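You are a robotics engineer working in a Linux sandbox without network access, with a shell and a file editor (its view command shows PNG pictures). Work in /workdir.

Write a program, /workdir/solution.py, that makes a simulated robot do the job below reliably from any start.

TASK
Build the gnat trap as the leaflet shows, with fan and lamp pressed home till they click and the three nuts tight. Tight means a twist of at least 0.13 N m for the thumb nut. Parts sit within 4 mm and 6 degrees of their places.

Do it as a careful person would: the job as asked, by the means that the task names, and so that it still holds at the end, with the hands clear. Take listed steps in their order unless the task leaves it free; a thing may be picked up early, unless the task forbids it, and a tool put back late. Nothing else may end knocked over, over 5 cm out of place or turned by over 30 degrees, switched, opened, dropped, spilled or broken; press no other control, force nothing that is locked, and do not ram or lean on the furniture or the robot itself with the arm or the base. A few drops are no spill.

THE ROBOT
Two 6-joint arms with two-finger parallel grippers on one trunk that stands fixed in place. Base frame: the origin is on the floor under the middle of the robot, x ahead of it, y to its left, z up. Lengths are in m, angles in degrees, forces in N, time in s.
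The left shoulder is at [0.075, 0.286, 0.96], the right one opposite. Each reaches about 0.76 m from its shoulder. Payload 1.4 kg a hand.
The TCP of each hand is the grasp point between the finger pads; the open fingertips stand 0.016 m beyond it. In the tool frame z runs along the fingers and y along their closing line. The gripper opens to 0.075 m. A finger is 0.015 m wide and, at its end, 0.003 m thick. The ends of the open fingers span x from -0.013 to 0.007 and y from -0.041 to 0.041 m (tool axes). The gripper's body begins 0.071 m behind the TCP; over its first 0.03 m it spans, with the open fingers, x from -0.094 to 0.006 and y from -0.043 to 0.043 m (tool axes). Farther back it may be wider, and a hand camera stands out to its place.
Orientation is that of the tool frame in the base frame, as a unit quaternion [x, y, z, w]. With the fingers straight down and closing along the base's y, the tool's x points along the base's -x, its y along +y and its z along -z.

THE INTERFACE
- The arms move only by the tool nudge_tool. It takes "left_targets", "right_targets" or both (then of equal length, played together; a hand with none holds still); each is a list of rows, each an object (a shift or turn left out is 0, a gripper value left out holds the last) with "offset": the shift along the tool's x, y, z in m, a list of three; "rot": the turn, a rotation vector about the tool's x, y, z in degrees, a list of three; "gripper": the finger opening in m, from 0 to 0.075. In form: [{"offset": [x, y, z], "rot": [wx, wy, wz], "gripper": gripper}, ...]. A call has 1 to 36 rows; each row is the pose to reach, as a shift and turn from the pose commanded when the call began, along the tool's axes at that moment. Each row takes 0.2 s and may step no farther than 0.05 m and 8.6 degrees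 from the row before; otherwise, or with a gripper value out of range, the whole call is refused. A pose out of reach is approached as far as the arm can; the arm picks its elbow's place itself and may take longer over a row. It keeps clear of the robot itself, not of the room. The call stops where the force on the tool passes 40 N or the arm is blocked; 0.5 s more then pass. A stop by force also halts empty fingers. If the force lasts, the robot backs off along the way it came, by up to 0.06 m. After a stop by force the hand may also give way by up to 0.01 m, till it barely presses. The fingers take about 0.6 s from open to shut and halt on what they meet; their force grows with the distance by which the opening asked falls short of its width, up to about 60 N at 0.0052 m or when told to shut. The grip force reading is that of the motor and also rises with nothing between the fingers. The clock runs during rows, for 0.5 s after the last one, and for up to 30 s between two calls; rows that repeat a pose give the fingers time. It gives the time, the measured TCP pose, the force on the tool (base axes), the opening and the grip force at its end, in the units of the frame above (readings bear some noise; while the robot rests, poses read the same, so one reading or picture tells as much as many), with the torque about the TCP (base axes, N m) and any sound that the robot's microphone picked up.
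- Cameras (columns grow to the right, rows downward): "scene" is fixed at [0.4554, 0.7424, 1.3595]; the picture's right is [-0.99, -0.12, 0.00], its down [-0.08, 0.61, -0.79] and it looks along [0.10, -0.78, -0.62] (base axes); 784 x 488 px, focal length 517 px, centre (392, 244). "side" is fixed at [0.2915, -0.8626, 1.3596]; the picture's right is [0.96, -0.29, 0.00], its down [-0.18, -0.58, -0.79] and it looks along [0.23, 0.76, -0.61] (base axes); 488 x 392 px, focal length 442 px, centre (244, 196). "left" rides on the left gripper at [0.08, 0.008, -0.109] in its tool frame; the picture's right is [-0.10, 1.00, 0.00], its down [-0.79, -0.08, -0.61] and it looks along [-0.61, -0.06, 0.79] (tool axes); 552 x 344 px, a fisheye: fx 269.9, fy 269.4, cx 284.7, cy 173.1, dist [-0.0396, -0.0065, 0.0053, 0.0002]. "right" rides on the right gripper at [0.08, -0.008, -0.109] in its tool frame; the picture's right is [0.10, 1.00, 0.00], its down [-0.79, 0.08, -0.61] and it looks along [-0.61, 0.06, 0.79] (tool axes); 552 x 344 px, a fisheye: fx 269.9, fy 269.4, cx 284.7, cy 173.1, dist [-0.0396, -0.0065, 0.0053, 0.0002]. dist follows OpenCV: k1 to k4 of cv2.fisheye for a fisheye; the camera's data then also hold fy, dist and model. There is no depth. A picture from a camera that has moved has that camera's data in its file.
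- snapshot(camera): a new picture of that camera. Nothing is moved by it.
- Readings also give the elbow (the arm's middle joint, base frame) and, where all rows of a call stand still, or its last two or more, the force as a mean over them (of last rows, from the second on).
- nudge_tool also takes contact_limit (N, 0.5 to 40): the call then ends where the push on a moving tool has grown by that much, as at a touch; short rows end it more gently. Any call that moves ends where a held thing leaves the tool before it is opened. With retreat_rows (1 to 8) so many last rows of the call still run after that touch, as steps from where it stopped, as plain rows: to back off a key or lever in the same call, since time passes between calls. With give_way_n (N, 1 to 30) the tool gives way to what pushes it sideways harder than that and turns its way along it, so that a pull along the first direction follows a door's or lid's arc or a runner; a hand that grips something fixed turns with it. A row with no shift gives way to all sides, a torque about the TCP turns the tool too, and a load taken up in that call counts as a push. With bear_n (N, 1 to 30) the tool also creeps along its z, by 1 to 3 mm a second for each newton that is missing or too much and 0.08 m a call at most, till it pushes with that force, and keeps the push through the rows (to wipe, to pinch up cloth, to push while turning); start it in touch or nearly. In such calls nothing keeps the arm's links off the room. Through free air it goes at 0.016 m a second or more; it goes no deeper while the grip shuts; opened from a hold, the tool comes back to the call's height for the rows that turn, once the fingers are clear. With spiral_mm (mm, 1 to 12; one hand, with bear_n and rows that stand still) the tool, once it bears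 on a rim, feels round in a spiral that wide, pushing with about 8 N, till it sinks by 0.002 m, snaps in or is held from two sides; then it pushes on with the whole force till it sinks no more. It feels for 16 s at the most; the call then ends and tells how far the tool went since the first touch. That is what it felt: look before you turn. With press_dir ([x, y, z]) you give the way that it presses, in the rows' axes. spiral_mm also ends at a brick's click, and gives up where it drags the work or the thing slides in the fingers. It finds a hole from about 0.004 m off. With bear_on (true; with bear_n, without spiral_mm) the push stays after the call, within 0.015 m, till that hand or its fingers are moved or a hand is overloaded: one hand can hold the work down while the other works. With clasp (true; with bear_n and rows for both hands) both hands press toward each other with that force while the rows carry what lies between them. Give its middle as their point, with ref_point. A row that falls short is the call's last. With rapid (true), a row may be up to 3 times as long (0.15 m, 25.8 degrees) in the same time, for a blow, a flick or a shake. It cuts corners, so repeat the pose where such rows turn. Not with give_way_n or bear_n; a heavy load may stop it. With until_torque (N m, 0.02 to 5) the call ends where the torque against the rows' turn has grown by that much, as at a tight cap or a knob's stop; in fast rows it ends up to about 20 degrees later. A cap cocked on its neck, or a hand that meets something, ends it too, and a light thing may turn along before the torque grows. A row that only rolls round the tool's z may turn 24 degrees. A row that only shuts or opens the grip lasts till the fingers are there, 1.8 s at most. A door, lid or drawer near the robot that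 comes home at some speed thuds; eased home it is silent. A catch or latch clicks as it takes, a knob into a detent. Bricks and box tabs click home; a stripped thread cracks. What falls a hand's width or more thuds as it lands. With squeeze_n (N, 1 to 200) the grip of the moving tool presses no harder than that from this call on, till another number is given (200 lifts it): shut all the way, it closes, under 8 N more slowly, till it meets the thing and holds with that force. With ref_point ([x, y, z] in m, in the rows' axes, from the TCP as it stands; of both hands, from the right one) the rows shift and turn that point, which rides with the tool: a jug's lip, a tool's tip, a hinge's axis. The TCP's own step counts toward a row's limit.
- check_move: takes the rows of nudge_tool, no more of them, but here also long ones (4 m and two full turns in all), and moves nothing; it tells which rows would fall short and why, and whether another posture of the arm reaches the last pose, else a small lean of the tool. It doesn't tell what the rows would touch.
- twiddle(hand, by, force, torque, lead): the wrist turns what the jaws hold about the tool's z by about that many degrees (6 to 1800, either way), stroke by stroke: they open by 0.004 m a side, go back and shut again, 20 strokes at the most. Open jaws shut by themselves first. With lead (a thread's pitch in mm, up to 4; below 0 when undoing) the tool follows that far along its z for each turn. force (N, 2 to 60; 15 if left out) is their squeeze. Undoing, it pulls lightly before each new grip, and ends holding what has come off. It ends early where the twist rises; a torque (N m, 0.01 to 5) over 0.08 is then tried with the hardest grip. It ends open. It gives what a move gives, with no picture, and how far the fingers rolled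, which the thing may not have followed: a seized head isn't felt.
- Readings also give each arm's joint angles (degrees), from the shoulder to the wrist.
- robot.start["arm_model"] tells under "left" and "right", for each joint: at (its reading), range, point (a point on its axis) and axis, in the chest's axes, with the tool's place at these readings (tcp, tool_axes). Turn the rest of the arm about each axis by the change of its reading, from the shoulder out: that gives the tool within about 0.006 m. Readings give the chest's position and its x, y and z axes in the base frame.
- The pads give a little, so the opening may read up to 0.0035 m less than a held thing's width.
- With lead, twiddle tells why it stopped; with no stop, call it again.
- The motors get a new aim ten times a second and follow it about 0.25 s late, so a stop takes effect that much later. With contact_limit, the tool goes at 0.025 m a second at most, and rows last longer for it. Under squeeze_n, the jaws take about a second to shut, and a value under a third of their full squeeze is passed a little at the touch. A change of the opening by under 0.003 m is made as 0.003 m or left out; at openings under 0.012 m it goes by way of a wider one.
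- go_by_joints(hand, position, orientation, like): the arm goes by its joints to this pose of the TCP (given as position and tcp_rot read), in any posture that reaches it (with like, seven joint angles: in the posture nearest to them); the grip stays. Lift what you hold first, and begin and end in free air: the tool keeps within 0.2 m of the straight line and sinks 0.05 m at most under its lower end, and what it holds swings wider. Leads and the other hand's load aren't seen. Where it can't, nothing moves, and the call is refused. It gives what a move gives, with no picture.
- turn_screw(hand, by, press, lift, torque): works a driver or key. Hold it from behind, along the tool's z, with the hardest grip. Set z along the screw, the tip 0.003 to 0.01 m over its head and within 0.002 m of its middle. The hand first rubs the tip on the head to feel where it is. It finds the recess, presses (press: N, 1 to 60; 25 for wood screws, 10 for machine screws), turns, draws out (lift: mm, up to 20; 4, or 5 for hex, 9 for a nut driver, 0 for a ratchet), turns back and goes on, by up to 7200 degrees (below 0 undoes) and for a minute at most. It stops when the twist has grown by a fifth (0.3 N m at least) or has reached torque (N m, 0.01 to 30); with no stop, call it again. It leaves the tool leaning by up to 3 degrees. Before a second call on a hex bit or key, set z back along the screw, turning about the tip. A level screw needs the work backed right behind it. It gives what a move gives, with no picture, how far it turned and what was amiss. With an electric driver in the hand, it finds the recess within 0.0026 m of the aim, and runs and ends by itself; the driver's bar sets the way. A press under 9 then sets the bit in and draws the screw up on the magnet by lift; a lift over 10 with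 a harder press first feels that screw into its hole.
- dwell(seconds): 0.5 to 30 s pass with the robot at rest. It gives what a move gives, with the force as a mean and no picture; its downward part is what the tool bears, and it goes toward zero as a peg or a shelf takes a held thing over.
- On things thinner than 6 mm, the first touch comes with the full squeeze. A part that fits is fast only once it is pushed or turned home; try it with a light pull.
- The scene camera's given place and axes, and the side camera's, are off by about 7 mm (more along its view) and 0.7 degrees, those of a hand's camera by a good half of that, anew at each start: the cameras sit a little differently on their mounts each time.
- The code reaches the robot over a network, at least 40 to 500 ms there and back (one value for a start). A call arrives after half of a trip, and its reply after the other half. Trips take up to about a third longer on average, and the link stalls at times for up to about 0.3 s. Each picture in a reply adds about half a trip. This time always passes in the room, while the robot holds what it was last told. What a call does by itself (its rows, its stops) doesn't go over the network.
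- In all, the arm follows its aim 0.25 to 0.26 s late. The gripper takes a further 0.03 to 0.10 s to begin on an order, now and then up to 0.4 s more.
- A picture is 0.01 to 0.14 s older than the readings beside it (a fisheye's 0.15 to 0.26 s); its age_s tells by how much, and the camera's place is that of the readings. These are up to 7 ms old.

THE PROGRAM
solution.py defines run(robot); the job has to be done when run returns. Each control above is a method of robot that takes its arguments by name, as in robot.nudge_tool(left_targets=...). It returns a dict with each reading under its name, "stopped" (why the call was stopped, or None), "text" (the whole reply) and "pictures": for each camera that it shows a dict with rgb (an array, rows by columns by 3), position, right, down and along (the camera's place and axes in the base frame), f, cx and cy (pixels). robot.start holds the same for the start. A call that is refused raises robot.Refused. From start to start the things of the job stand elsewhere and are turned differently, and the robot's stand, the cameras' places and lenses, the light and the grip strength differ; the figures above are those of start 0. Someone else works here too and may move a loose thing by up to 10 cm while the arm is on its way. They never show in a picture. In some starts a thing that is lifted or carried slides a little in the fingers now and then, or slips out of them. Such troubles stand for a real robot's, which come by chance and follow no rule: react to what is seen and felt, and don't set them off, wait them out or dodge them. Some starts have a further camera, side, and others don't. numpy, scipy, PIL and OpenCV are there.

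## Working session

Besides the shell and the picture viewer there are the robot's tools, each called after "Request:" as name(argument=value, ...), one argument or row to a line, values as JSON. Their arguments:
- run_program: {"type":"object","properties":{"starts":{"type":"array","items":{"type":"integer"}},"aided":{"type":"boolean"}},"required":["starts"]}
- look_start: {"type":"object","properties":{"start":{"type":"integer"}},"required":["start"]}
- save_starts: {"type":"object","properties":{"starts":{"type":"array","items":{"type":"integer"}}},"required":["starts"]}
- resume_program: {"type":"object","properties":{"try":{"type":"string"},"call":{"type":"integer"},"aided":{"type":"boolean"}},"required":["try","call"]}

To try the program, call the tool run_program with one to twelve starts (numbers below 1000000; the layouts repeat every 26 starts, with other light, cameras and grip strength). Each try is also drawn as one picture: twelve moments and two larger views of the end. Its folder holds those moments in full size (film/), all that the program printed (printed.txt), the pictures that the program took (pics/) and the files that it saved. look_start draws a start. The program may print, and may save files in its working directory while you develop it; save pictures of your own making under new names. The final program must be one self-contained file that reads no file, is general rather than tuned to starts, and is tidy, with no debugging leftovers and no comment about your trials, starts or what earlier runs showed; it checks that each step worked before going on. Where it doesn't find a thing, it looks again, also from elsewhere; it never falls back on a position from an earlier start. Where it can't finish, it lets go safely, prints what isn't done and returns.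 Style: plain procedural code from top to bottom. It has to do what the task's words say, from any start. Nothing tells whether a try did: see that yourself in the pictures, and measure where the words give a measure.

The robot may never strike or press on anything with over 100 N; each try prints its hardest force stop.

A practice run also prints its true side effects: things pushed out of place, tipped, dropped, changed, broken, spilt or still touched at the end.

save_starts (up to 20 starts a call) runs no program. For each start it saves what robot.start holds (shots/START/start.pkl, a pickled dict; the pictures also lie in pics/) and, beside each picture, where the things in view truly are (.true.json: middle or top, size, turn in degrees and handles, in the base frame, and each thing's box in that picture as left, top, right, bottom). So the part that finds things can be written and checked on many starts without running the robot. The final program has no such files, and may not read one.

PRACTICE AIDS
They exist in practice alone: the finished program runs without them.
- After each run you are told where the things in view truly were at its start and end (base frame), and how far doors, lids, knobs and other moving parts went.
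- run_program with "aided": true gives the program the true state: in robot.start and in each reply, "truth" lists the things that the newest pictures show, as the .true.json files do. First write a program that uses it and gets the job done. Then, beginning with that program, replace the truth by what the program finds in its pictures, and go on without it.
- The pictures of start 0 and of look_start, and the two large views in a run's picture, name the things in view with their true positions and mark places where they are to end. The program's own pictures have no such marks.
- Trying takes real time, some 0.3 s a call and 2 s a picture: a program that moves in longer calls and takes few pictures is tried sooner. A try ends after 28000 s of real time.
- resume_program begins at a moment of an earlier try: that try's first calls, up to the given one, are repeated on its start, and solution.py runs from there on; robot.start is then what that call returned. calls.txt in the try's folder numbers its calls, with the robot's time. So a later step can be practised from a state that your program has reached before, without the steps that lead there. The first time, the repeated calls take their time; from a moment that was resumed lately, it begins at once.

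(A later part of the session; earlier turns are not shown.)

View /workdir/tmp/sheet6.png

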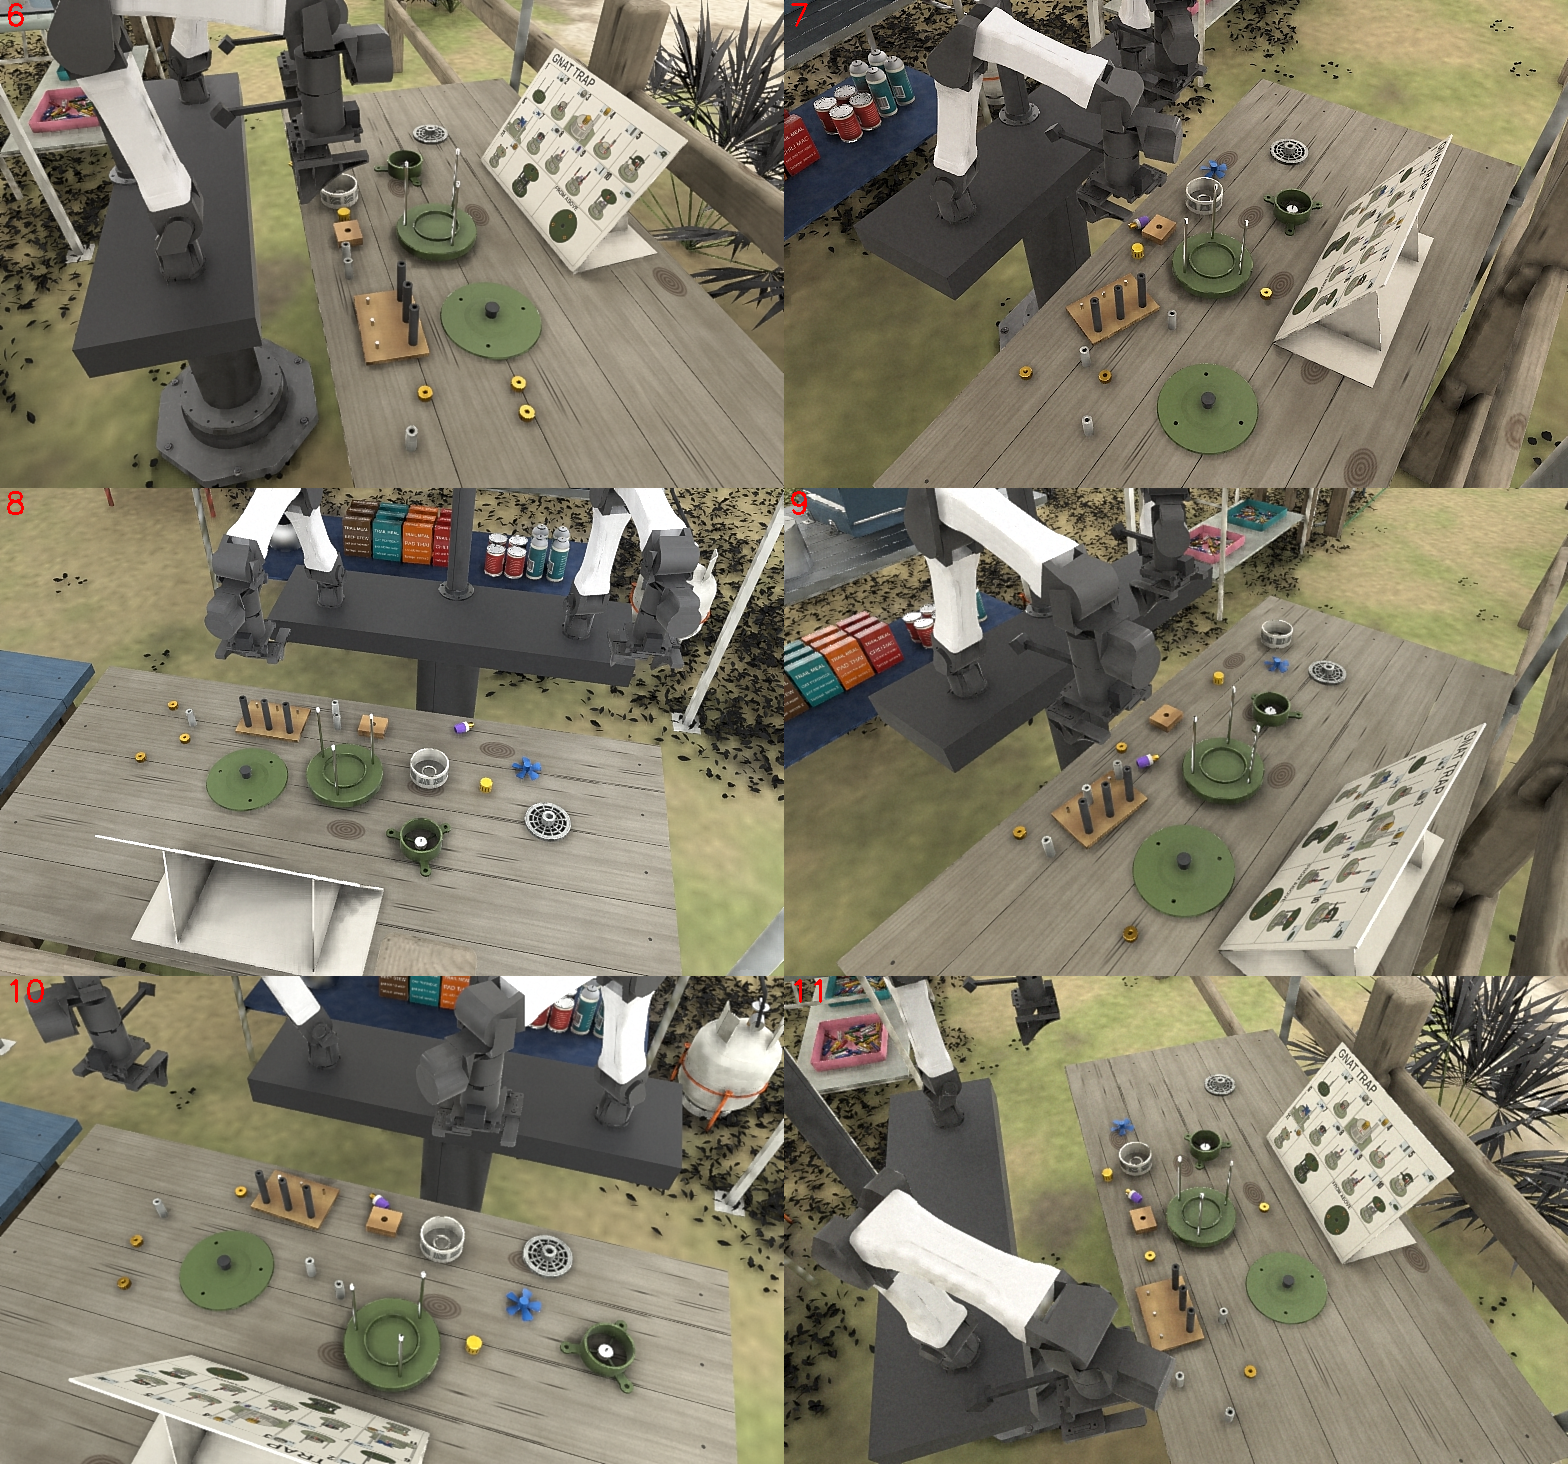

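```bash
cd /workdir; cat > solution.py <<'E'
import numpy as np, pickle, cv2
from scipy.spatial.transform import Rotation as Rot
DOWN=np.diag([-1.,1,-1])
def run(robot):
    s=robot.start
    print(dir(robot))
    cmd={h:(np.array(s[h+'_position']),Rot.from_quat(s[h+'_tcp_rot']).as_matrix()) for h in ('left','right')}
    def move(h,p,R,g=None,**k):
        p0,R0=cmd[h]
        d=R0.T@(np.array(p)-p0); w=Rot.from_matrix(R0.T@R).as_rotvec(degrees=True)
        n=int(max(2,np.ceil(np.linalg.norm(d)/0.03),np.ceil(np.linalg.norm(w)/6)))
        rows=[{'offset':list(d*(i+1)/n),'rot':list(w*(i+1)/n)} for i in range(n)]
        if g is not None:
            for r in rows: r['gripper']=g
        r=robot.nudge_tool(**{h+'_targets':rows},**k)
        cmd[h]=(np.array(p),R)
        print('cmd',p,Rot.from_matrix(R).as_quat().round(3)); print(r['text']); print(r.keys(), r['pictures'].keys())
        return r
    Ry=lambda a:Rot.from_euler('y',a,degrees=True).as_matrix()
    move('left',[0.45,0.15,1.02],DOWN)
    for p,a in (([0.62,0.10,1.02],-10),([0.72,0.10,0.98],-20),([0.72,0.0,0.98],-20),([0.72,-0.08,0.98],-20)):
        move('left',p,Ry(a)@DOWN)
        r=robot.snapshot(camera='left')
        print(r['text'])
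E
```

```text
(no output)
```

Request:
run_program(
  starts=[0],
  aided=true,
)

```text
start 0: the program ran to its end; ended at 10 s after 9 calls; force stops 0; side effects: none; picture: runs/004_start0/film.png
truly, at the start (base frame, m): gnat trap base middle [0.59, -0.06, 0.807], turned -90.0 degrees; catch cup middle [0.46, 0.103, 0.74], turned 2.0 degrees; scent lure middle [0.392, 0.234, 0.732], turned -13.0 degrees; fan duct middle [0.708, 0.113, 0.737], turned 91.0 degrees; lamp grid middle [0.548, 0.333, 0.732], turned -15.0 degrees; rain roof middle [0.649, -0.264, 0.736], turned -104.0 degrees; short spacer middle [0.495, -0.413, 0.742], turned 0.0 degrees; long spacer middle [0.475, -0.193, 0.774], turned -85.0 degrees; short spacer middle [0.579, -0.531, 0.742], turned -17.0 degrees; long spacer middle [0.48, -0.243, 0.774], turned -85.0 degrees; short spacer middle [0.483, -0.49, 0.742], turned 88.0 degrees; long spacer middle [0.484, -0.293, 0.774], turned -85.0 degrees; fan rotor middle [0.546, 0.203, 0.73], turned 84.0 degrees; violet lamp middle [0.388, -0.017, 0.731], turned -166.0 degrees; thumb nut middle [0.426, -0.111, 0.726], turned -22.0 degrees; thumb nut middle [0.66, -0.452, 0.726], turned 13.0 degrees
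truly, at the end (base frame, m): gnat trap base middle [0.59, -0.06, 0.807], turned -90.0 degrees; catch cup middle [0.46, 0.103, 0.74], turned 2.0 degrees; scent lure middle [0.392, 0.234, 0.732], turned -13.0 degrees; fan duct middle [0.708, 0.113, 0.737], turned 91.0 degrees; lamp grid middle [0.548, 0.333, 0.732], turned -15.0 degrees; rain roof middle [0.649, -0.264, 0.736], turned -104.0 degrees; short spacer middle [0.495, -0.413, 0.742], turned 0.0 degrees; long spacer middle [0.475, -0.193, 0.774], turned -85.0 degrees; short spacer middle [0.579, -0.531, 0.742], turned -17.0 degrees; long spacer middle [0.48, -0.243, 0.774], turned -85.0 degrees; short spacer middle [0.483, -0.49, 0.742], turned 88.0 degrees; long spacer middle [0.484, -0.293, 0.774], turned -85.0 degrees; fan rotor middle [0.546, 0.203, 0.73], turned 84.0 degrees; violet lamp middle [0.388, -0.017, 0.731], turned -166.0 degrees; thumb nut middle [0.426, -0.111, 0.726], turned -22.0 degrees; thumb nut middle [0.66, -0.452, 0.726], turned 13.0 degrees
rt by 0.023 m and 0.0 degrees)
right_position: [0.3021, -0.254, 0.9896]
right_tcp_rot: [-0.001, 1.0, 0.002, 0.0]
right_wrist_force: [0.1, 0.0, 0.5]
right_torque: [0.02, -0.01, 0.01]
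right_finger_gap: 0.075
right_finger_force: 0.0
right_joint angles: [9.0, 3.8, 0.0, 98.4, 77.7, 89.8, 9.0]
right_elbow: [0.0973, -0.294, 1.2232]
left joints allow a turn about the tool's z of: [0.0, -80.0]
chest position: [0.0002, -0.0001, 0.9599]
chest axes: [[1.0, 0.0, 0.0], [0.0, 1.0, 0.0], [0.0, 0.0, 1.0]]
dict_keys(['stopped', 'text', 'time', 'left_position', 'left_tcp_rot', 'left_wrist_force', 'left_torque', 'left_finger_gap', 'left_finger_force', 'left_joint angles', 'left_elbow', 'left hand out of reach, approached as far as the arm can', 'right_position', 'right_tcp_rot', 'right_wrist_force', 'right_torque', 'right_finger_gap', 'right_finger_force', 'right_joint angles', 'right_elbow', "left joints allow a turn about the tool's z of", 'chest position', 'chest axes', 'truth', 'pictures']) dict_keys([])
taken
cmd [0.72, -0.08, 0.98] [0.    0.985 0.    0.174]
time: 8.9
left_position: [0.5025, -0.0019, 0.9531]
left_tcp_rot: [-0.003, 0.981, -0.063, 0.185]
left_wrist_force: [-4.2, 3.2, -4.0]
left_torque: [-0.63, -0.98, -0.01]
left_finger_gap: 0.075
left_finger_force: 0.0
left_joint angles: [33.5, 59.3, 0.0, 22.0, 76.9, 95.6, 32.8]
left_elbow: [0.2661, 0.164, 1.0951]
left hand out of reach, approached as far as the arm can: row 1 (row 1: joint 4 at its end (1 is at the shoulder); short by 0.023 m and 0.0 degrees)
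right_position: [0.3021, -0.2539, 0.9896]
right_tcp_rot: [-0.001, 1.0, 0.002, 0.0]
right_wrist_force: [-0.5, 0.3, 0.2]
right_torque: [0.02, -0.01, 0.02]
right_finger_gap: 0.075
right_finger_force: 0.0
right_joint angles: [9.0, 3.8, 0.0, 98.4, 77.7, 89.8, 9.0]
right_elbow: [0.0973, -0.294, 1.2232]
left joints allow a turn about the tool's z of: [0.0, -80.0]
chest position: [0.0002, -0.0001, 0.9599]
chest axes: [[1.0, 0.0, 0.0], [0.0, 1.0, 0.0], [0.0, 0.0, 1.0]]
dict_keys(['stopped', 'text', 'time', 'left_position', 'left_tcp_rot', 'left_wrist_force', 'left_torque', 'left_finger_gap', 'left_finger_force', 'left_joint angles', 'left_elbow', 'left hand out of reach, approached as far as the arm can', 'right_position', 'right_tcp_rot', 'right_wrist_force', 'right_torque', 'right_finger_gap', 'right_finger_force', 'right_joint angles', 'right_elbow', "left joints allow a turn about the tool's z of", 'chest position', 'chest axes', 'truth', 'pictures']) dict_keys([])
taken
```

```bash
cd /workdir; ls -R runs/004_start0; cat runs/004_start0/calls.txt; grep -v "^right\|^chest" runs/004_start0/printed.txt | cut -c1-400 | head -60
```

```text
runs/004_start0:
calls.txt
film
film.png
pics
printed.txt
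solution.py

runs/004_start0/film:
00_0s.png
01_0s.png
02_0s.png
03_5s.png
04_5s.png
05_5s.png
06_5s.png
07_5s.png
08_5s.png
09_10s.png
10_10s.png
11_10s.png

runs/004_start0/pics:
000_left.json
000_left.png
000_right.json
000_right.png
000_scene.json
000_scene.png
000_side.json
000_side.png
003_left.json
003_left.png
005_left.json
005_left.png
008_left.json
008_left.png
010_left.json
010_left.png
1 1.6 s nudge_tool
2 2.6 s nudge_tool
3 3.0 s snapshot
4 4.9 s nudge_tool
5 5.3 s snapshot
6 7.3 s nudge_tool
7 7.7 s snapshot
8 8.9 s nudge_tool
9 9.3 s snapshot
['Refused', '__class__', '__delattr__', '__dict__', '__dir__', '__doc__', '__eq__', '__firstlineno__', '__format__', '__ge__', '__getattr__', '__getattribute__', '__getstate__', '__gt__', '__hash__', '__init__', '__init_subclass__', '__le__', '__lt__', '__module__', '__ne__', '__new__', '__reduce__', '__reduce_ex__', '__repr__', '__setattr__', '__sizeof__', '__static_attributes__', '__str__', '__s
cmd [0.45, 0.15, 1.02] [0. 1. 0. 0.]
time: 1.6
left_position: [0.3709, 0.1053, 1.0027]
left_tcp_rot: [0.001, 1.0, -0.01, 0.022]
left_wrist_force: [-4.6, 1.4, -3.1]
left_torque: [-0.08, -0.19, 0.01]
left_finger_gap: 0.075
left_finger_force: 0.1
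left_joint angles: [28.8, 28.6, 0.0, 63.0, 85.6, 90.2, 28.7]
left_elbow: [0.1879, 0.2289, 1.192]
left hand out of reach, approached as far as the arm can: row 4 (row 4: joint 4 at its end (1 is at the shoulder); short by 0.011 m and 0.0 degrees)
left joints allow a turn about the tool's z of: [20.0, -90.0]
dict_keys(['stopped', 'text', 'time', 'left_position', 'left_tcp_rot', 'left_wrist_force', 'left_torque', 'left_finger_gap', 'left_finger_force', 'left_joint angles', 'left_elbow', 'left hand out of reach, approached as far as the arm can', 'right_position', 'right_tcp_rot', 'right_wrist_force', 'right_torque', 'right_finger_gap', 'right_finger_force', 'right_joint angles', 'right_elbow', "left jo
cmd [0.62, 0.1, 1.02] [0.    0.996 0.    0.087]
time: 2.6
left_position: [0.3808, 0.102, 1.0023]
left_tcp_rot: [0.0, 0.999, -0.014, 0.031]
left_wrist_force: [-3.6, 1.3, -3.6]
left_torque: [-0.11, -0.24, 0.0]
left_finger_gap: 0.075
left_finger_force: 0.1
left_joint angles: [28.6, 30.3, 0.0, 60.5, 85.4, 90.2, 28.6]
left_elbow: [0.194, 0.2269, 1.188]
left hand out of reach, approached as far as the arm can: row 1 (row 1: joint 4 at its end (1 is at the shoulder); short by 0.02 m and 1.0 degrees)
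left joints allow a turn about the tool's z of: [20.0, -90.0]
dict_keys(['stopped', 'text', 'time', 'left_position', 'left_tcp_rot', 'left_wrist_force', 'left_torque', 'left_finger_gap', 'left_finger_force', 'left_joint angles', 'left_elbow', 'left hand out of reach, approached as far as the arm can', 'right_position', 'right_tcp_rot', 'right_wrist_force', 'right_torque', 'right_finger_gap', 'right_finger_force', 'right_joint angles', 'right_elbow', "left jo
taken
cmd [0.72, 0.1, 0.98] [0.    0.985 0.    0.174]
time: 4.9
left_position: [0.4628, 0.1064, 0.9498]
left_tcp_rot: [-0.001, 0.995, -0.005, 0.099]
left_wrist_force: [-5.9, 3.1, -2.6]
left_torque: [-0.01, 0.03, 0.01]
left_finger_gap: 0.075
left_finger_force: 0.0
left_joint angles: [24.9, 40.7, 0.0, 55.3, 73.5, 94.3, 24.6]
left_elbow: [0.234, 0.2189, 1.16]
left joints allow a turn about the tool's z of: [150.0, -90.0]
dict_keys(['stopped', 'text', 'time', 'left_position', 'left_tcp_rot', 'left_wrist_force', 'left_torque', 'left_finger_gap', 'left_finger_force', 'left_joint angles', 'left_elbow', 'right_position', 'right_tcp_rot', 'right_wrist_force', 'right_torque', 'right_finger_gap', 'right_finger_force', 'right_joint angles', 'right_elbow', "left joints allow a turn about the tool's z of", 'chest position', 
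taken
cmd [0.72, 0.0, 0.98] [0.    0.985 0.    0.174]
time: 7.3
left_position: [0.4943, 0.0085, 0.9563]
left_tcp_rot: [-0.002, 0.984, -0.052, 0.17]
left_wrist_force: [-4.8, 4.1, -3.3]
left_torque: [-0.45, -0.68, -0.03]
left_finger_gap: 0.075
left_finger_force: 0.1
left_joint angles: [33.1, 57.4, 0.0, 24.4, 78.5, 95.6, 32.4]
left_elbow: [0.263, 0.168, 1.102]
left hand out of reach, approached as far as the arm can: row 4 (row 4: joint 4 at its end (1 is at the shoulder); short by 0.023 m and 0.0 degrees)
left joints allow a turn about the tool's z of: [0.0, -80.0]
dict_keys(['stopped', 'text', 'time', 'left_position', 'left_tcp_rot', 'left_wrist_force', 'left_torque', 'left_finger_gap', 'left_finger_force', 'left_joint angles', 'left_elbow', 'left hand out of reach, approached as far as the arm can', 'right_position', 'right_tcp_rot', 'right_wrist_force', 'right_torque', 'right_finger_gap', 'right_finger_force', 'right_joint angles', 'right_elbow', "left jo
taken
cmd [0.72, -0.08, 0.98] [0.    0.985 0.    0.174]
time: 8.9
left_position: [0.5025, -0.0019, 0.9531]
left_tcp_rot: [-0.003, 0.981, -0.063, 0.185]
left_wrist_force: [-4.2, 3.2, -4.0]
```

View /workdir/runs/004_start0/film.png

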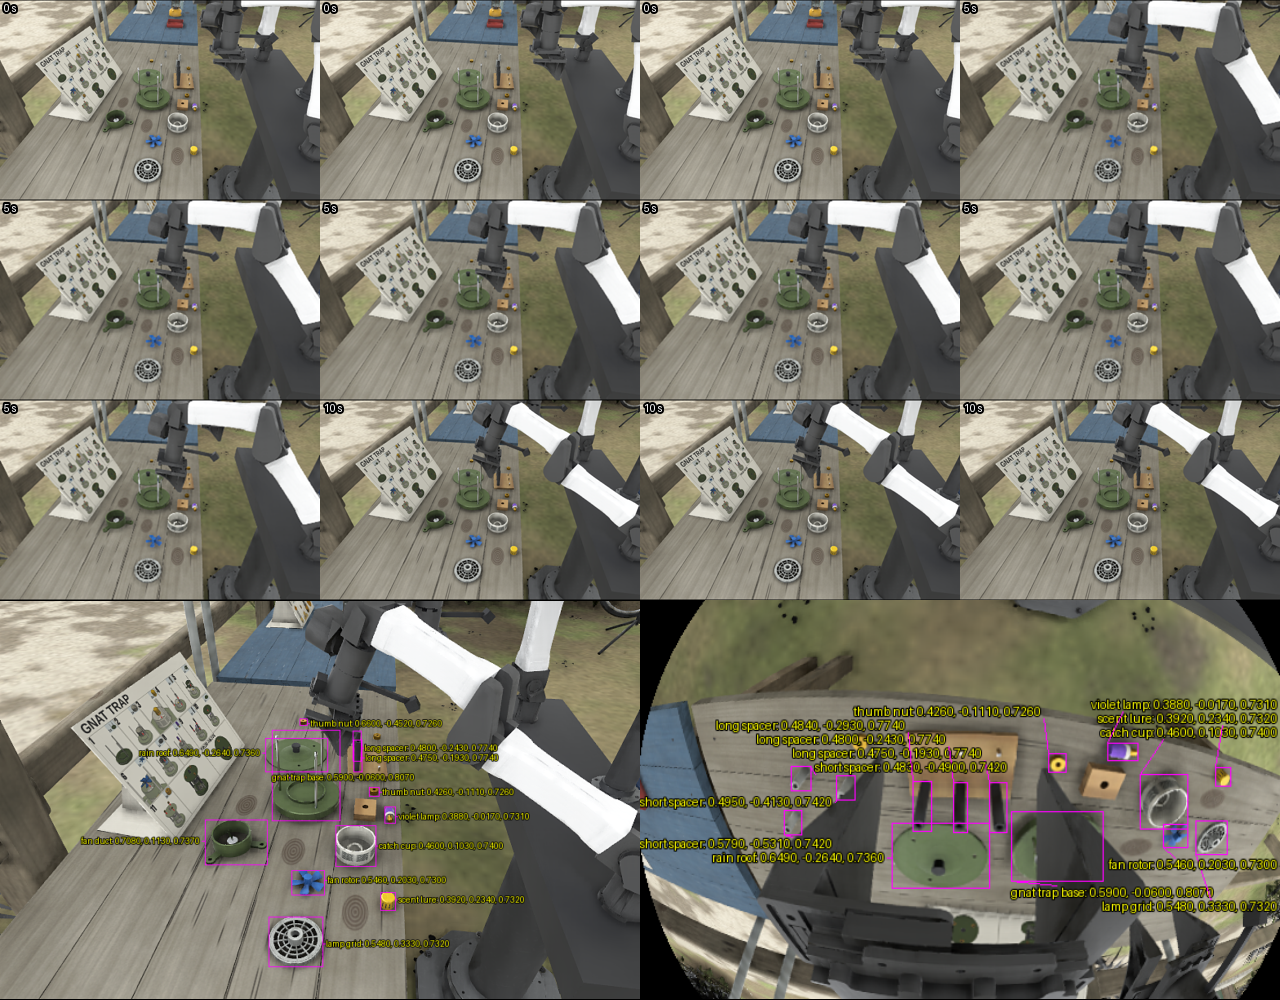

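```bash
cd /workdir; cat > tmp/kin0.py <<'E'
import pickle,numpy as np
from scipy.spatial.transform import Rotation as Rot
np.set_printoptions(precision=4,suppress=True,linewidth=160)
for i in (0,1,8,15):
  S=pickle.load(open(f'shots/{i}/start.pkl','rb'))
  for h in ('left','right'):
    m=S['arm_model'][h]
    at=np.array(m['at']);P=np.array(m['point']);A=np.array(m['axis'])
    # bring to the reference posture q=(0,0,0,90,90,90,0)
    q=np.array([0,0,0,90,90,90,0.])
    R=np.eye(3);t=np.zeros(3);out=[]
    for j in range(7):
        if j==2: continue
        out.append((R@P[j]+t,R@A[j]))
        r=Rot.from_rotvec(A[j]/np.linalg.norm(A[j])*(q[j]-at[j]),degrees=True).as_matrix()
        t=t+R@(P[j]-r@P[j]);R=R@r
    print(i,h)
    if i==0:
      for p,a in out: print('  ',p,a)
    print('   tcp',R@np.array(m['tcp'])+t,(R@np.array(m['tool_axes']).T).T.ravel())
E
python3 tmp/kin0.py
```

```text
0 left
   [ 0.06    0.3    -0.0409] [ 0.  0. -1.]
   [0.08 0.3  0.  ] [0.0001 1.0001 0.    ]
   [0.08   0.2999 0.264 ] [ 0.0001  1.0001 -0.    ]
   [0.325 0.3   0.324] [0.0001 1.0001 0.    ]
   [0.3645 0.3    0.25  ] [ 0.9999 -0.      0.0001]
   [0.325  0.3    0.2147] [-0.0001 -0.      1.    ]
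   tcp [0.281  0.3    0.0837] [-1.     -0.     -0.     -0.      1.      0.0001  0.0001  0.     -1.    ]
0 right
   [ 0.06   -0.3    -0.0409] [0. 0. 1.]
   [ 0.08   -0.2999  0.    ] [-0.      0.9999  0.    ]
   [ 0.08   -0.2999  0.264 ] [-0.      0.9999 -0.    ]
   [ 0.325 -0.3    0.324] [-0.      0.9999 -0.    ]
   [ 0.3645 -0.3     0.25  ] [-1. -0. -0.]
   [ 0.325  -0.3     0.2147] [-0. -0. -1.]
   tcp [ 0.281  -0.2999  0.0837] [-1. -0.  0. -0.  1. -0. -0. -0. -1.]
1 left
   tcp [0.281  0.3    0.0836] [-1.     -0.0001  0.0001 -0.0001  1.     -0.     -0.0001 -0.     -1.    ]
1 right
   tcp [ 0.281  -0.3     0.0837] [-1.      0.0002  0.      0.0001  1.      0.0001 -0.0001  0.0001 -1.    ]
8 left
   tcp [0.2811 0.3    0.0837] [-1.      0.     -0.0001  0.      1.      0.      0.0001 -0.     -1.    ]
8 right
   tcp [ 0.281  -0.3001  0.0837] [-1.      0.     -0.      0.      1.      0.0001  0.      0.0001 -1.    ]
15 left
   tcp [0.281  0.3    0.0837] [-1.     -0.     -0.0002 -0.0001  1.     -0.0001  0.0001 -0.0001 -1.    ]
15 right
   tcp [ 0.281  -0.2999  0.0837] [-1. -0.  0. -0.  1.  0. -0.  0. -1.]
```

```bash
cd /workdir; mkdir -p lib; cat > lib/kin.py <<'E'
import numpy as np, cv2
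from scipy.spatial.transform import Rotation as Rot
def rx(a): c,s=np.cos(np.radians(a)),np.sin(np.radians(a)); return np.array([[1,0,0],[0,c,-s],[0,s,c]])
def ry(a): c,s=np.cos(np.radians(a)),np.sin(np.radians(a)); return np.array([[c,0,s],[0,1,0],[-s,0,c]])
def rz(a): c,s=np.cos(np.radians(a)),np.sin(np.radians(a)); return np.array([[c,-s,0],[s,c,0],[0,0,1]])
DOWN=np.diag([-1.,1,-1])
SIDE={'left':1,'right':-1}
LO=np.array([-148,-88,2,-88,2,-118.]);HI=np.array([173,118,175,88,178,118.])
def tool(yaw,pitch,roll=0): return rz(yaw)@ry(-pitch)@rx(roll)@DOWN
def fk(h,q,full=False):
    s=SIDE[h]
    R=rz(-s*q[0]); p=np.array([0.06,0.3*s,0.96])+R@[0.02,0,0]; pts=[p]
    R=R@ry(q[1]); p=p+R@[0,0,0.264]; pts.append(p)
    R=R@ry(q[2]-90); p=p+R@[0.245,0,0.06]; pts.append(p)
    R=R@ry(q[3]-90); p=p+R@[0,0,-0.074]; pts.append(p)
    R=R@rx(s*(q[4]-90))@rz(s*q[5]); p=p+R@[-0.044,0,-0.1663]
    return (p,R@DOWN,pts) if full else (p,R@DOWN)
def ik(h,p,R):
    s=SIDE[h]
    w=np.asarray(p)-R@[0.044,0,0.1663]-[0.06,0.3*s,0.96]
    a=np.degrees(np.arctan2(w[1],w[0]))
    M=rz(-a)@R@DOWN
    t=np.degrees(np.arctan2(M[0,2],M[2,2])); b=-np.degrees(np.arcsin(M[1,2])); c=np.degrees(np.arctan2(M[1,0],M[1,1]))
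    x=np.hypot(w[0],w[1])-0.02+0.074*np.sin(np.radians(t)); z=w[2]+0.074*np.cos(np.radians(t))
    d=np.hypot(x,z); L1,L2=0.264,np.hypot(0.245,0.06)
    if d>L1+L2: return None
    bend=np.degrees(np.arccos(np.clip((d*d-L1*L1-L2*L2)/(2*L1*L2),-1,1)))
    q2=np.degrees(np.arctan2(x,z)-np.arccos(np.clip((d*d+L1*L1-L2*L2)/(2*L1*d),-1,1)))
    q3=bend+np.degrees(np.arctan2(0.06,0.245))
    return np.array([-s*a,q2,q3,t+180-q2-q3,90+s*b,s*c])
def margin(h,p,R):
    q=ik(h,p,R)
    if q is None: return -99
    lo=LO.copy(); lo[2]=22
    return min((q-lo).min(),(HI-q).min())
E
cat > tmp/t.py <<'E'
import sys;sys.path.insert(0,'lib')
from kin import *
import pickle
np.set_printoptions(precision=4,suppress=True,linewidth=160)
S=pickle.load(open('shots/1/start.pkl','rb'))
for h in SIDE:
    q=np.delete(S[h+'_joint angles'],2); p,R=fk(h,q); print(p,S[h+'_position'],Rot.from_matrix(R).as_quat(),S[h+'_tcp_rot'],q,ik(h,p,R))
q=np.array([33.5, 59.3, 22.0, 76.9, 95.6, 32.8]);p,R=fk('left',q);print(p,Rot.from_matrix(R).as_quat(),ik('left',p,R))
# reach (from J1 axis) vs pitch and height
for z in (0.73,0.77,0.8,0.85,0.9,0.94,0.98,1.02):
    o=[]
    for pit in (0,10,20,30,45,60,75,90):
        r=[x for x in np.arange(0.1,0.9,0.005) if margin('right',[0.06+x,-0.3,z],tool(0,pit))>2]
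        o.append(f'{pit}:{min(r):.2f}-{max(r):.3f}' if r else '-')
    print(z,o)
for z in (0.73,0.85,0.9,0.92,0.94):
    o=[]
    for yaw in (0,30,60,90,110):
        r=[x for x in np.arange(0.1,0.9,0.005) if margin('right',[0.06+x,-0.3,z],tool(yaw,0))>1]
        o.append(f'{yaw}:{min(r):.2f}-{max(r):.3f}' if r else '-')
    print(z,o)
E
python3 tmp/t.py
```

```text
[0.2906 0.164  0.9924] [0.2908, 0.164, 0.9922] [ 0.0009  1.     -0.0024 -0.0012] [0.002, 1.0, -0.002, -0.001] [26.2  7.5 93.8 78.7 89.7 26.1] [26.2  7.5 93.8 78.7 89.7 26.1]
[ 0.3349 -0.5159  0.9463] [0.3345, -0.5162, 0.9463] [ 0.0018  1.     -0.0051 -0.0003] [0.002, 1.0, -0.005, 0.0] [-33.9  25.1  81.5  73.1  90.5 -33.7] [-33.9  25.1  81.5  73.1  90.5 -33.7]
[ 0.5025 -0.0019  0.9529] [-0.0032  0.9808 -0.0631  0.1844] [33.5 59.3 22.  76.9 95.6 32.8]
0.73 ['0:0.10-0.490', '10:0.12-0.530', '20:0.16-0.570', '30:0.20-0.615', '45:0.25-0.670', '60:0.36-0.715', '75:0.49-0.735', '90:0.60-0.735']
0.77 ['0:0.10-0.485', '10:0.10-0.525', '20:0.14-0.570', '30:0.19-0.610', '45:0.26-0.670', '60:0.31-0.715', '75:0.46-0.745', '90:0.59-0.750']
0.8 ['0:0.10-0.480', '10:0.10-0.525', '20:0.11-0.565', '30:0.17-0.610', '45:0.25-0.670', '60:0.30-0.720', '75:0.43-0.750', '90:0.58-0.760']
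0.85 ['0:0.10-0.470', '10:0.10-0.510', '20:0.10-0.555', '30:0.10-0.600', '45:0.19-0.660', '60:0.29-0.715', '75:0.35-0.750', '90:0.54-0.770']
0.9 ['0:0.10-0.445', '10:0.10-0.495', '20:0.10-0.540', '30:0.10-0.585', '45:0.12-0.650', '60:0.19-0.710', '75:0.33-0.750', '90:0.48-0.770']
0.94 ['0:0.10-0.415', '10:0.10-0.480', '20:0.10-0.525', '30:0.10-0.570', '45:0.10-0.640', '60:0.17-0.700', '75:0.29-0.745', '90:0.36-0.770']
0.98 ['0:0.10-0.370', '10:0.10-0.445', '20:0.10-0.500', '30:0.10-0.550', '45:0.10-0.620', '60:0.14-0.685', '75:0.21-0.735', '90:0.33-0.770']
1.02 ['0:0.17-0.280', '10:0.11-0.400', '20:0.10-0.475', '30:0.10-0.525', '45:0.10-0.600', '60:0.13-0.670', '75:0.19-0.725', '90:0.24-0.760']
0.73 ['0:0.10-0.490', '30:0.10-0.495', '60:0.10-0.510', '90:0.10-0.530', '110:0.12-0.545']
0.85 ['0:0.10-0.470', '30:0.10-0.475', '60:0.10-0.490', '90:0.10-0.515', '110:0.10-0.530']
0.9 ['0:0.10-0.450', '30:0.10-0.455', '60:0.10-0.470', '90:0.10-0.490', '110:0.10-0.505']
0.92 ['0:0.10-0.435', '30:0.10-0.440', '60:0.10-0.455', '90:0.10-0.480', '110:0.10-0.495']
0.94 ['0:0.10-0.420', '30:0.10-0.425', '60:0.10-0.440', '90:0.10-0.460', '110:0.10-0.480']
```

```bash
cd /workdir; cat > lib/mv0.py <<'E'
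import pickle, os
class Arm: pass
def setup(robot):
    global RB, CMD, LAST
    RB=robot; LAST=robot.start
    CMD={h:pose(h) for h in SIDE}
def pose(h): return np.array(LAST[h+'_position']),Rot.from_quat(LAST[h+'_tcp_rot']).as_matrix()
def rows_to(h,poses,g=None):
    p0,R0=CMD[h]
    rows=[{'offset':(R0.T@(p-p0)).tolist(),'rot':Rot.from_matrix(R0.T@R).as_rotvec(degrees=True).tolist()} for p,R in poses]
    if g is not None:
        for r in rows: r['gripper']=g
    return rows
def line(a,b,step=0.03,turn=6,nmin=1):
    w=Rot.from_matrix(a[1].T@b[1]).as_rotvec()
    n=int(max(nmin,np.ceil(np.linalg.norm(b[0]-a[0])/step),np.ceil(np.degrees(np.linalg.norm(w))/turn)))
    return [(a[0]+(b[0]-a[0])*(i+1)/n,a[1]@Rot.from_rotvec(w*(i+1)/n).as_matrix()) for i in range(n)]
def play(h,poses,g=None,**k):
    global LAST
    for i in range(0,len(poses),36):
        LAST=RB.nudge_tool(**{h+'_targets':rows_to(h,poses[i:i+36],g)},**k)
        CMD[h]=poses[i:i+36][-1]
        for key in LAST:
            if 'reach' in key: print('!!',key,LAST[key])
        if LAST['stopped']: print('stopped',LAST['stopped']); CMD[h]=pose(h); break
    return LAST
def move(h,p,R,g=None,step=0.03,hold=0,**k):
    p=np.array(p,float)
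    m=margin(h,p,R)
    if m<0: print('unreachable',h,p,m)
    return play(h,line(CMD[h],(p,R),step)+[(p,R)]*hold,g,**k)
def show(h,tag=''):
    p,R=pose(h)
    print(tag,h,'t',LAST['time'],'p',p,'err mm',((p-CMD[h][0])*1000).round(1),'rot',Rot.from_matrix(R@CMD[h][1].T).as_rotvec(degrees=True).round(1),'F',LAST[h+'_wrist_force'],'gap',LAST[h+'_finger_gap'],LAST[h+'_finger_force'])
def radial(h,p): return np.degrees(np.arctan2(p[1]-0.3*SIDE[h],p[0]-0.06))
E
cat > tmp/e.py <<'E'
def run(robot):
    setup(robot)
    print(os.getcwd(), os.listdir('.'), os.path.exists('/workdir/lib/kin.py'))
    h='left'
    move('right',[0.3,-0.45,1.0],tool(-20,10))
    move(h,[0.45,0.2,1.03],tool(-10,30))
    move(h,[0.62,0.2,1.03],tool(-10,45)); show(h)
    for p,y,a in (([0.68,0.12,1.0],-10,50),([0.72,0.10,0.98],-10,60),([0.71,0.02,1.0],-10,62),([0.69,0.02,1.0],-20,50)):
        move(h,p,tool(y,a)); show(h)
        r=robot.snapshot(camera=h)
    print(r.keys())
E
cat lib/kin.py lib/mv0.py tmp/e.py > solution.py
```

```text
(no output)
```

Request:
run_program(
  starts=[12],
)

```text
start 12: the program ran to its end; ended at 13 s after 11 calls; force stops 0; side effects: none; picture: runs/005_start12/film.png
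truly, at the start (base frame, m): gnat trap base middle [0.49, -0.06, 0.807], turned -90.0 degrees; catch cup middle [0.412, 0.105, 0.74], turned -154.0 degrees; scent lure middle [0.38, 0.272, 0.732], turned -117.0 degrees; fan duct middle [0.553, 0.16, 0.737], turned 96.0 degrees; lamp grid middle [0.55, 0.295, 0.732], turned -90.0 degrees; rain roof middle [0.587, -0.303, 0.736], turned -176.0 degrees; short spacer middle [0.646, -0.081, 0.742], turned 80.0 degrees; long spacer middle [0.392, -0.195, 0.774], turned -89.0 degrees; short spacer middle [0.276, -0.174, 0.742], turned 44.0 degrees; long spacer middle [0.393, -0.245, 0.774], turned -89.0 degrees; short spacer middle [0.352, -0.201, 0.752], turned -40.0 degrees; long spacer middle [0.394, -0.295, 0.774], turned -89.0 degrees; fan rotor middle [0.478, 0.417, 0.73], turned 57.0 degrees; violet lamp middle [0.354, -0.123, 0.731], turned 146.0 degrees; thumb nut middle [0.511, -0.519, 0.726], turned 28.0 degrees; thumb nut middle [0.447, -0.195, 0.726], turned -67.0 degrees
truly, at the end (base frame, m): gnat trap base middle [0.49, -0.06, 0.807], turned -90.0 degrees; catch cup middle [0.412, 0.105, 0.74], turned -154.0 degrees; scent lure middle [0.38, 0.272, 0.732], turned -117.0 degrees; fan duct middle [0.553, 0.16, 0.737], turned 96.0 degrees; lamp grid middle [0.55, 0.295, 0.732], turned -90.0 degrees; rain roof middle [0.587, -0.303, 0.736], turned -176.0 degrees; short spacer middle [0.646, -0.081, 0.742], turned 80.0 degrees; long spacer middle [0.392, -0.195, 0.774], turned -89.0 degrees; short spacer middle [0.276, -0.174, 0.742], turned 44.0 degrees; long spacer middle [0.393, -0.245, 0.774], turned -89.0 degrees; short spacer middle [0.352, -0.201, 0.752], turned -40.0 degrees; long spacer middle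 [0.394, -0.295, 0.774], turned -89.0 degrees; fan rotor middle [0.478, 0.417, 0.73], turned 57.0 degrees; violet lamp middle [0.354, -0.123, 0.731], turned 146.0 degrees; thumb nut middle [0.511, -0.519, 0.726], turned 28.0 degrees; thumb nut middle [0.447, -0.195, 0.726], turned -67.0 degrees
/workdir/runs/005_start12 ['.link', 'solution.py', 'printed.txt', 'pics'] True
 left t 6.8 p [0.6198 0.1999 1.0309] err mm [-0.2 -0.1  0.9] rot [-0.  -0.2  0.1] F [-0.7, -0.3, -0.1] gap 0.075 0.1
unreachable left [0.68 0.12 1.  ] -99
!! left hand out of reach, approached as far as the arm can row 4 (row 4: the arm is stretched; short by 0.01 m and 0.0 degrees)
 left t 8.3 p [0.6739 0.1268 1.0046] err mm [-6.1  6.8  4.6] rot [-0.3 -0.5 -0.4] F [-1.7, 1.4, 0.1] gap 0.075 0.1
unreachable left [0.72 0.1  0.98] -99
 left t 9.8 p [0.7126 0.1072 0.9768] err mm [-7.4  7.2 -3.2] rot [-0.3  0.7  0. ] F [9.0, -2.7, 1.5] gap 0.075 0.0
unreachable left [0.71 0.02 1.  ] -99
!! left hand out of reach, approached as far as the arm can row 2 (row 2: the arm is stretched; short by 0.01 m and 0.0 degrees)
 left t 11.3 p [0.7033 0.0652 0.9755] err mm [ -6.7  45.2 -24.5] rot [ 0.9  3.  -0.2] F [-2.6, 1.3, -2.4] gap 0.075 0.1
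unreachable left [0.69 0.02 1.  ] -99
!! left hand out of reach, approached as far as the arm can row 1 (row 1: the arm is stretched; short by 0.004 m and 4.0 degrees)
 left t 12.7 p [0.7039 0.0641 0.9934] err mm [13.9 44.1 -6.6] rot [ -3.1 -10.3   9.3] F [-2.0, -0.9, 0.8] gap 0.075 0.0
dict_keys(['stopped', 'text', 'taken', 'pictures'])
```

```bash
cd /workdir; ls runs/005_start12/pics; python3 -c "
import cv2,glob,numpy as np
f=sorted(glob.glob('runs/005_start12/pics/0*_left.png'))[1:]
im=[cv2.resize(cv2.imread(x)[::-1,::-1],None,fx=1.5,fy=1.5,interpolation=cv2.INTER_CUBIC) for x in f]
cv2.imwrite('tmp/a.png',np.vstack([np.hstack(im[:2]),np.hstack(im[2:4])]))"
```

```text
000_left.json
000_left.png
000_right.json
000_right.png
000_scene.json
000_scene.png
000_side.json
000_side.png
006_left.json
006_left.png
008_left.json
008_left.png
010_left.json
010_left.png
013_left.json
013_left.png
```

View /workdir/tmp/a.png

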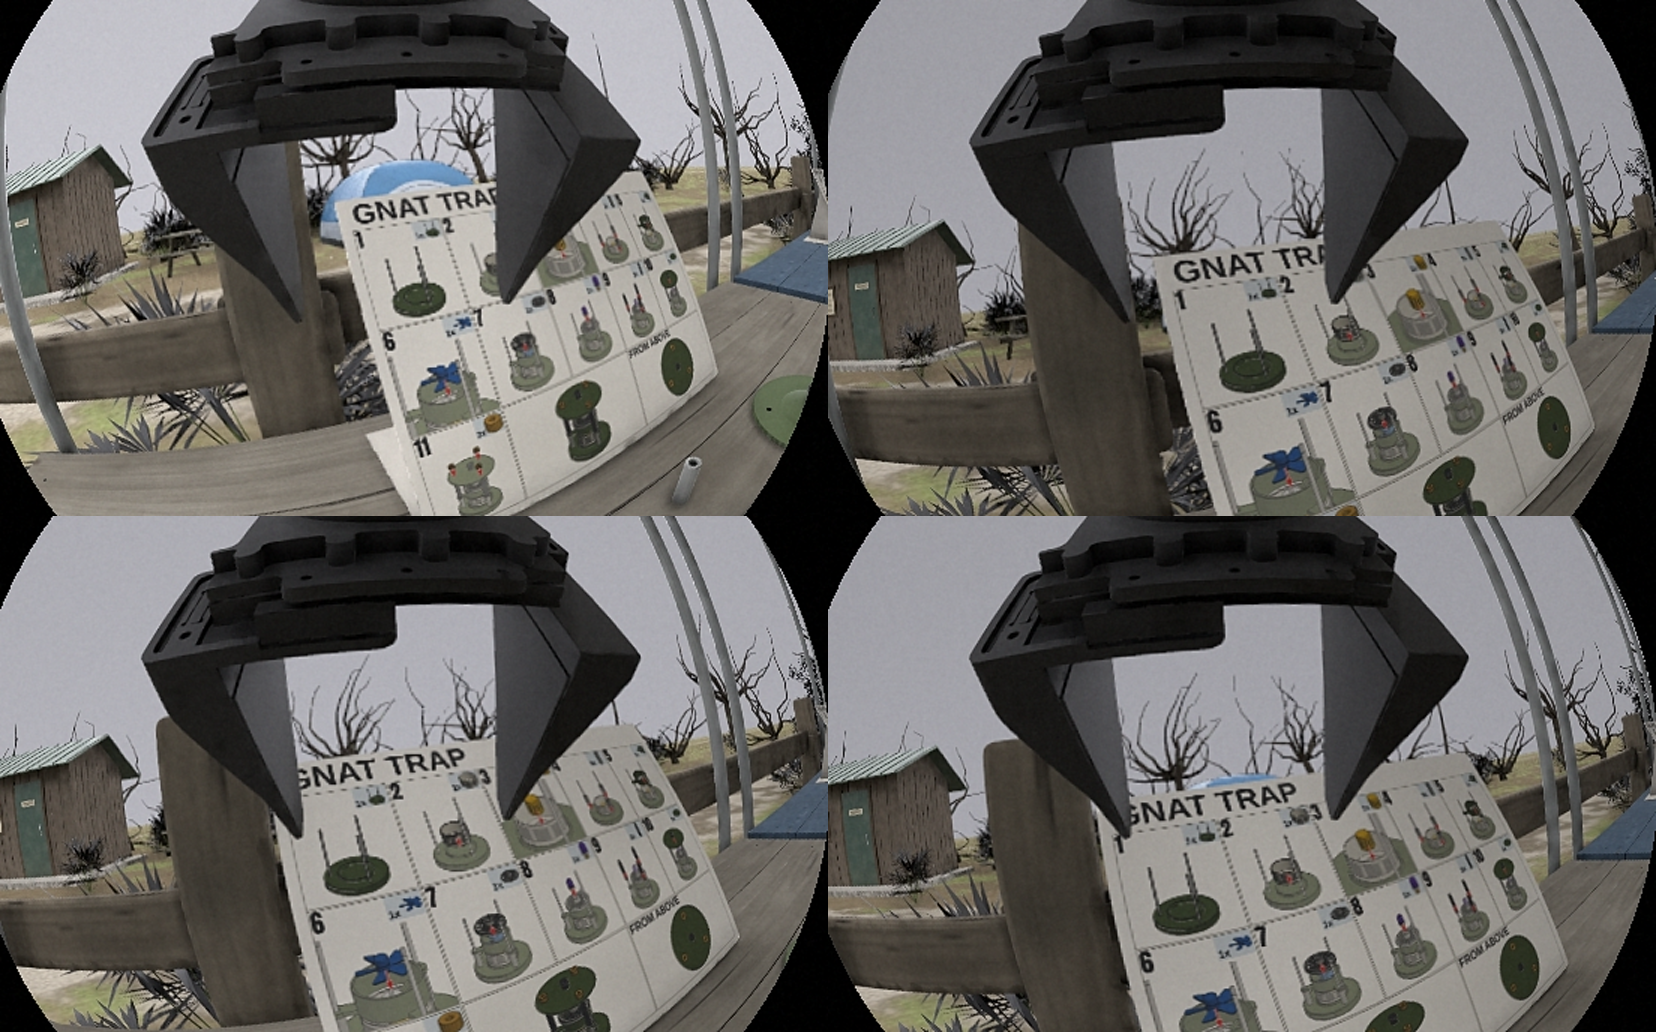

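```bash
cd /workdir; cat > tmp/e.py <<'E'
def run(robot):
    setup(robot)
    move('left',[0.3,0.4,1.0],tool(10,10))
    h='right'
    move(h,[0.45,-0.25,1.03],tool(10,30))
    move(h,[0.62,-0.25,1.0],tool(10,50)); show(h)
    for p,a in (([0.73,-0.22,0.95],62),([0.73,-0.12,0.96],68),([0.72,-0.16,0.90],62),([0.70,-0.18,0.86],55)):
        move(h,p,tool(radial(h,p),a)); show(h)
        r=robot.snapshot(camera=h)
    move(h,[0.6,-0.25,1.0],tool(10,50))
    move(h,[0.3,-0.4,1.0],tool(0,10))
    h='left'
    move(h,[0.45,0.2,1.03],tool(-10,30))
    move(h,[0.62,0.2,1.0],tool(-10,50)); show(h)
    for p,a in (([0.70,0.04,0.96],65),([0.72,0.07,0.93],68),([0.72,0.10,0.89],62),([0.70,0.10,0.86],55)):
        move(h,p,tool(radial(h,p),a)); show(h)
        r=robot.snapshot(camera=h)
E
cat lib/kin.py lib/mv0.py tmp/e.py > solution.py
```

```text
(no output)
```

Request:
run_program(
  starts=[12],
)

```text
start 12: the program ran to its end; ended at 31 s after 23 calls; force stops 0; side effects: none; picture: runs/006_start12/film.png
truly, at the start (base frame, m): gnat trap base middle [0.49, -0.06, 0.807], turned -90.0 degrees; catch cup middle [0.412, 0.105, 0.74], turned -154.0 degrees; scent lure middle [0.38, 0.272, 0.732], turned -117.0 degrees; fan duct middle [0.553, 0.16, 0.737], turned 96.0 degrees; lamp grid middle [0.55, 0.295, 0.732], turned -90.0 degrees; rain roof middle [0.587, -0.303, 0.736], turned -176.0 degrees; short spacer middle [0.646, -0.081, 0.742], turned 80.0 degrees; long spacer middle [0.392, -0.195, 0.774], turned -89.0 degrees; short spacer middle [0.276, -0.174, 0.742], turned 44.0 degrees; long spacer middle [0.393, -0.245, 0.774], turned -89.0 degrees; short spacer middle [0.352, -0.201, 0.752], turned -40.0 degrees; long spacer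 middle [0.394, -0.295, 0.774], turned -89.0 degrees; fan rotor middle [0.478, 0.417, 0.73], turned 57.0 degrees; violet lamp middle [0.354, -0.123, 0.731], turned 146.0 degrees; thumb nut middle [0.511, -0.519, 0.726], turned 28.0 degrees; thumb nut middle [0.447, -0.195, 0.726], turned -67.0 degrees
truly, at the end (base frame, m): gnat trap base middle [0.49, -0.06, 0.807], turned -90.0 degrees; catch cup middle [0.412, 0.105, 0.74], turned -154.0 degrees; scent lure middle [0.38, 0.272, 0.732], turned -117.0 degrees; fan duct middle [0.553, 0.16, 0.737], turned 96.0 degrees; lamp grid middle [0.55, 0.295, 0.732], turned -90.0 degrees; rain roof middle [0.587, -0.303, 0.736], turned -176.0 degrees; short spacer middle [0.646, -0.081, 0.742], turned 80.0 degrees; long spacer middle [0.392, -0.195, 0.774], turned -89.0 degrees; short spacer middle [0.276, -0.174, 0.742], turned 44.0 degrees; long spacer middle [0.393, -0.245, 0.774], turned -89.0 degrees; short spacer middle [0.352, -0.201, 0.752], turned -40.0 degrees; long spacer middle [0.394, -0.295, 0.774], turned -89.0 degrees; fan rotor middle [0.478, 0.417, 0.73], turned 57.0 degrees; violet lamp middle [0.354, -0.123, 0.731], turned 146.0 degrees; thumb nut middle [0.511, -0.519, 0.726], turned 28.0 degrees; thumb nut middle [0.447, -0.195, 0.726], turned -67.0 degrees
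 right t 6.8 p [ 0.6197 -0.2498  1.    ] err mm [-0.3  0.2  0. ] rot [-0.3 -0.  -0.1] F [-5.9, -0.5, -0.6] gap 0.075 0.0
 right t 8.6 p [ 0.7291 -0.2209  0.9515] err mm [-0.9 -0.9  1.5] rot [0.  0.2 0.3] F [-7.9, -1.2, 0.6] gap 0.075 0.0
 right t 10.5 p [ 0.7302 -0.1199  0.9606] err mm [0.2 0.1 0.6] rot [-0.1  0.2  0. ] F [-8.0, -2.3, -0.9] gap 0.075 0.1
 right t 12.2 p [ 0.7196 -0.1592  0.8999] err mm [-0.4  0.8 -0.1] rot [-0.  -0.   0.3] F [0.6, -1.0, 0.2] gap 0.075 0.1
 right t 13.8 p [ 0.7009 -0.1787  0.8619] err mm [0.9 1.3 1.9] rot [ 0.  -0.3  0.1] F [-5.5, -1.5, 0.3] gap 0.075 0.0
 left t 24.0 p [0.6199 0.2013 1.0004] err mm [-0.1  1.3  0.4] rot [-0.   0.2  0.4] F [0.7, -0.5, -0.3] gap 0.075 0.0
 left t 26.1 p [0.7004 0.0399 0.9627] err mm [ 0.4 -0.1  2.7] rot [-0.3 -0.2  0.4] F [6.5, -2.6, 0.8] gap 0.075 0.1
 left t 27.7 p [0.7192 0.0695 0.9307] err mm [-0.8 -0.5  0.7] rot [0.  0.2 0. ] F [-8.0, 2.2, -0.1] gap 0.075 0.0
 left t 29.2 p [0.7207 0.0999 0.8919] err mm [ 0.7 -0.1  1.9] rot [-0.1 -0.2  0. ] F [-7.7, 2.4, -0.3] gap 0.075 0.1
 left t 30.8 p [0.7003 0.101  0.8607] err mm [0.3 1.  0.7] rot [-0.3 -0.3  0.2] F [-5.7, 2.5, 0.3] gap 0.075 0.1
```

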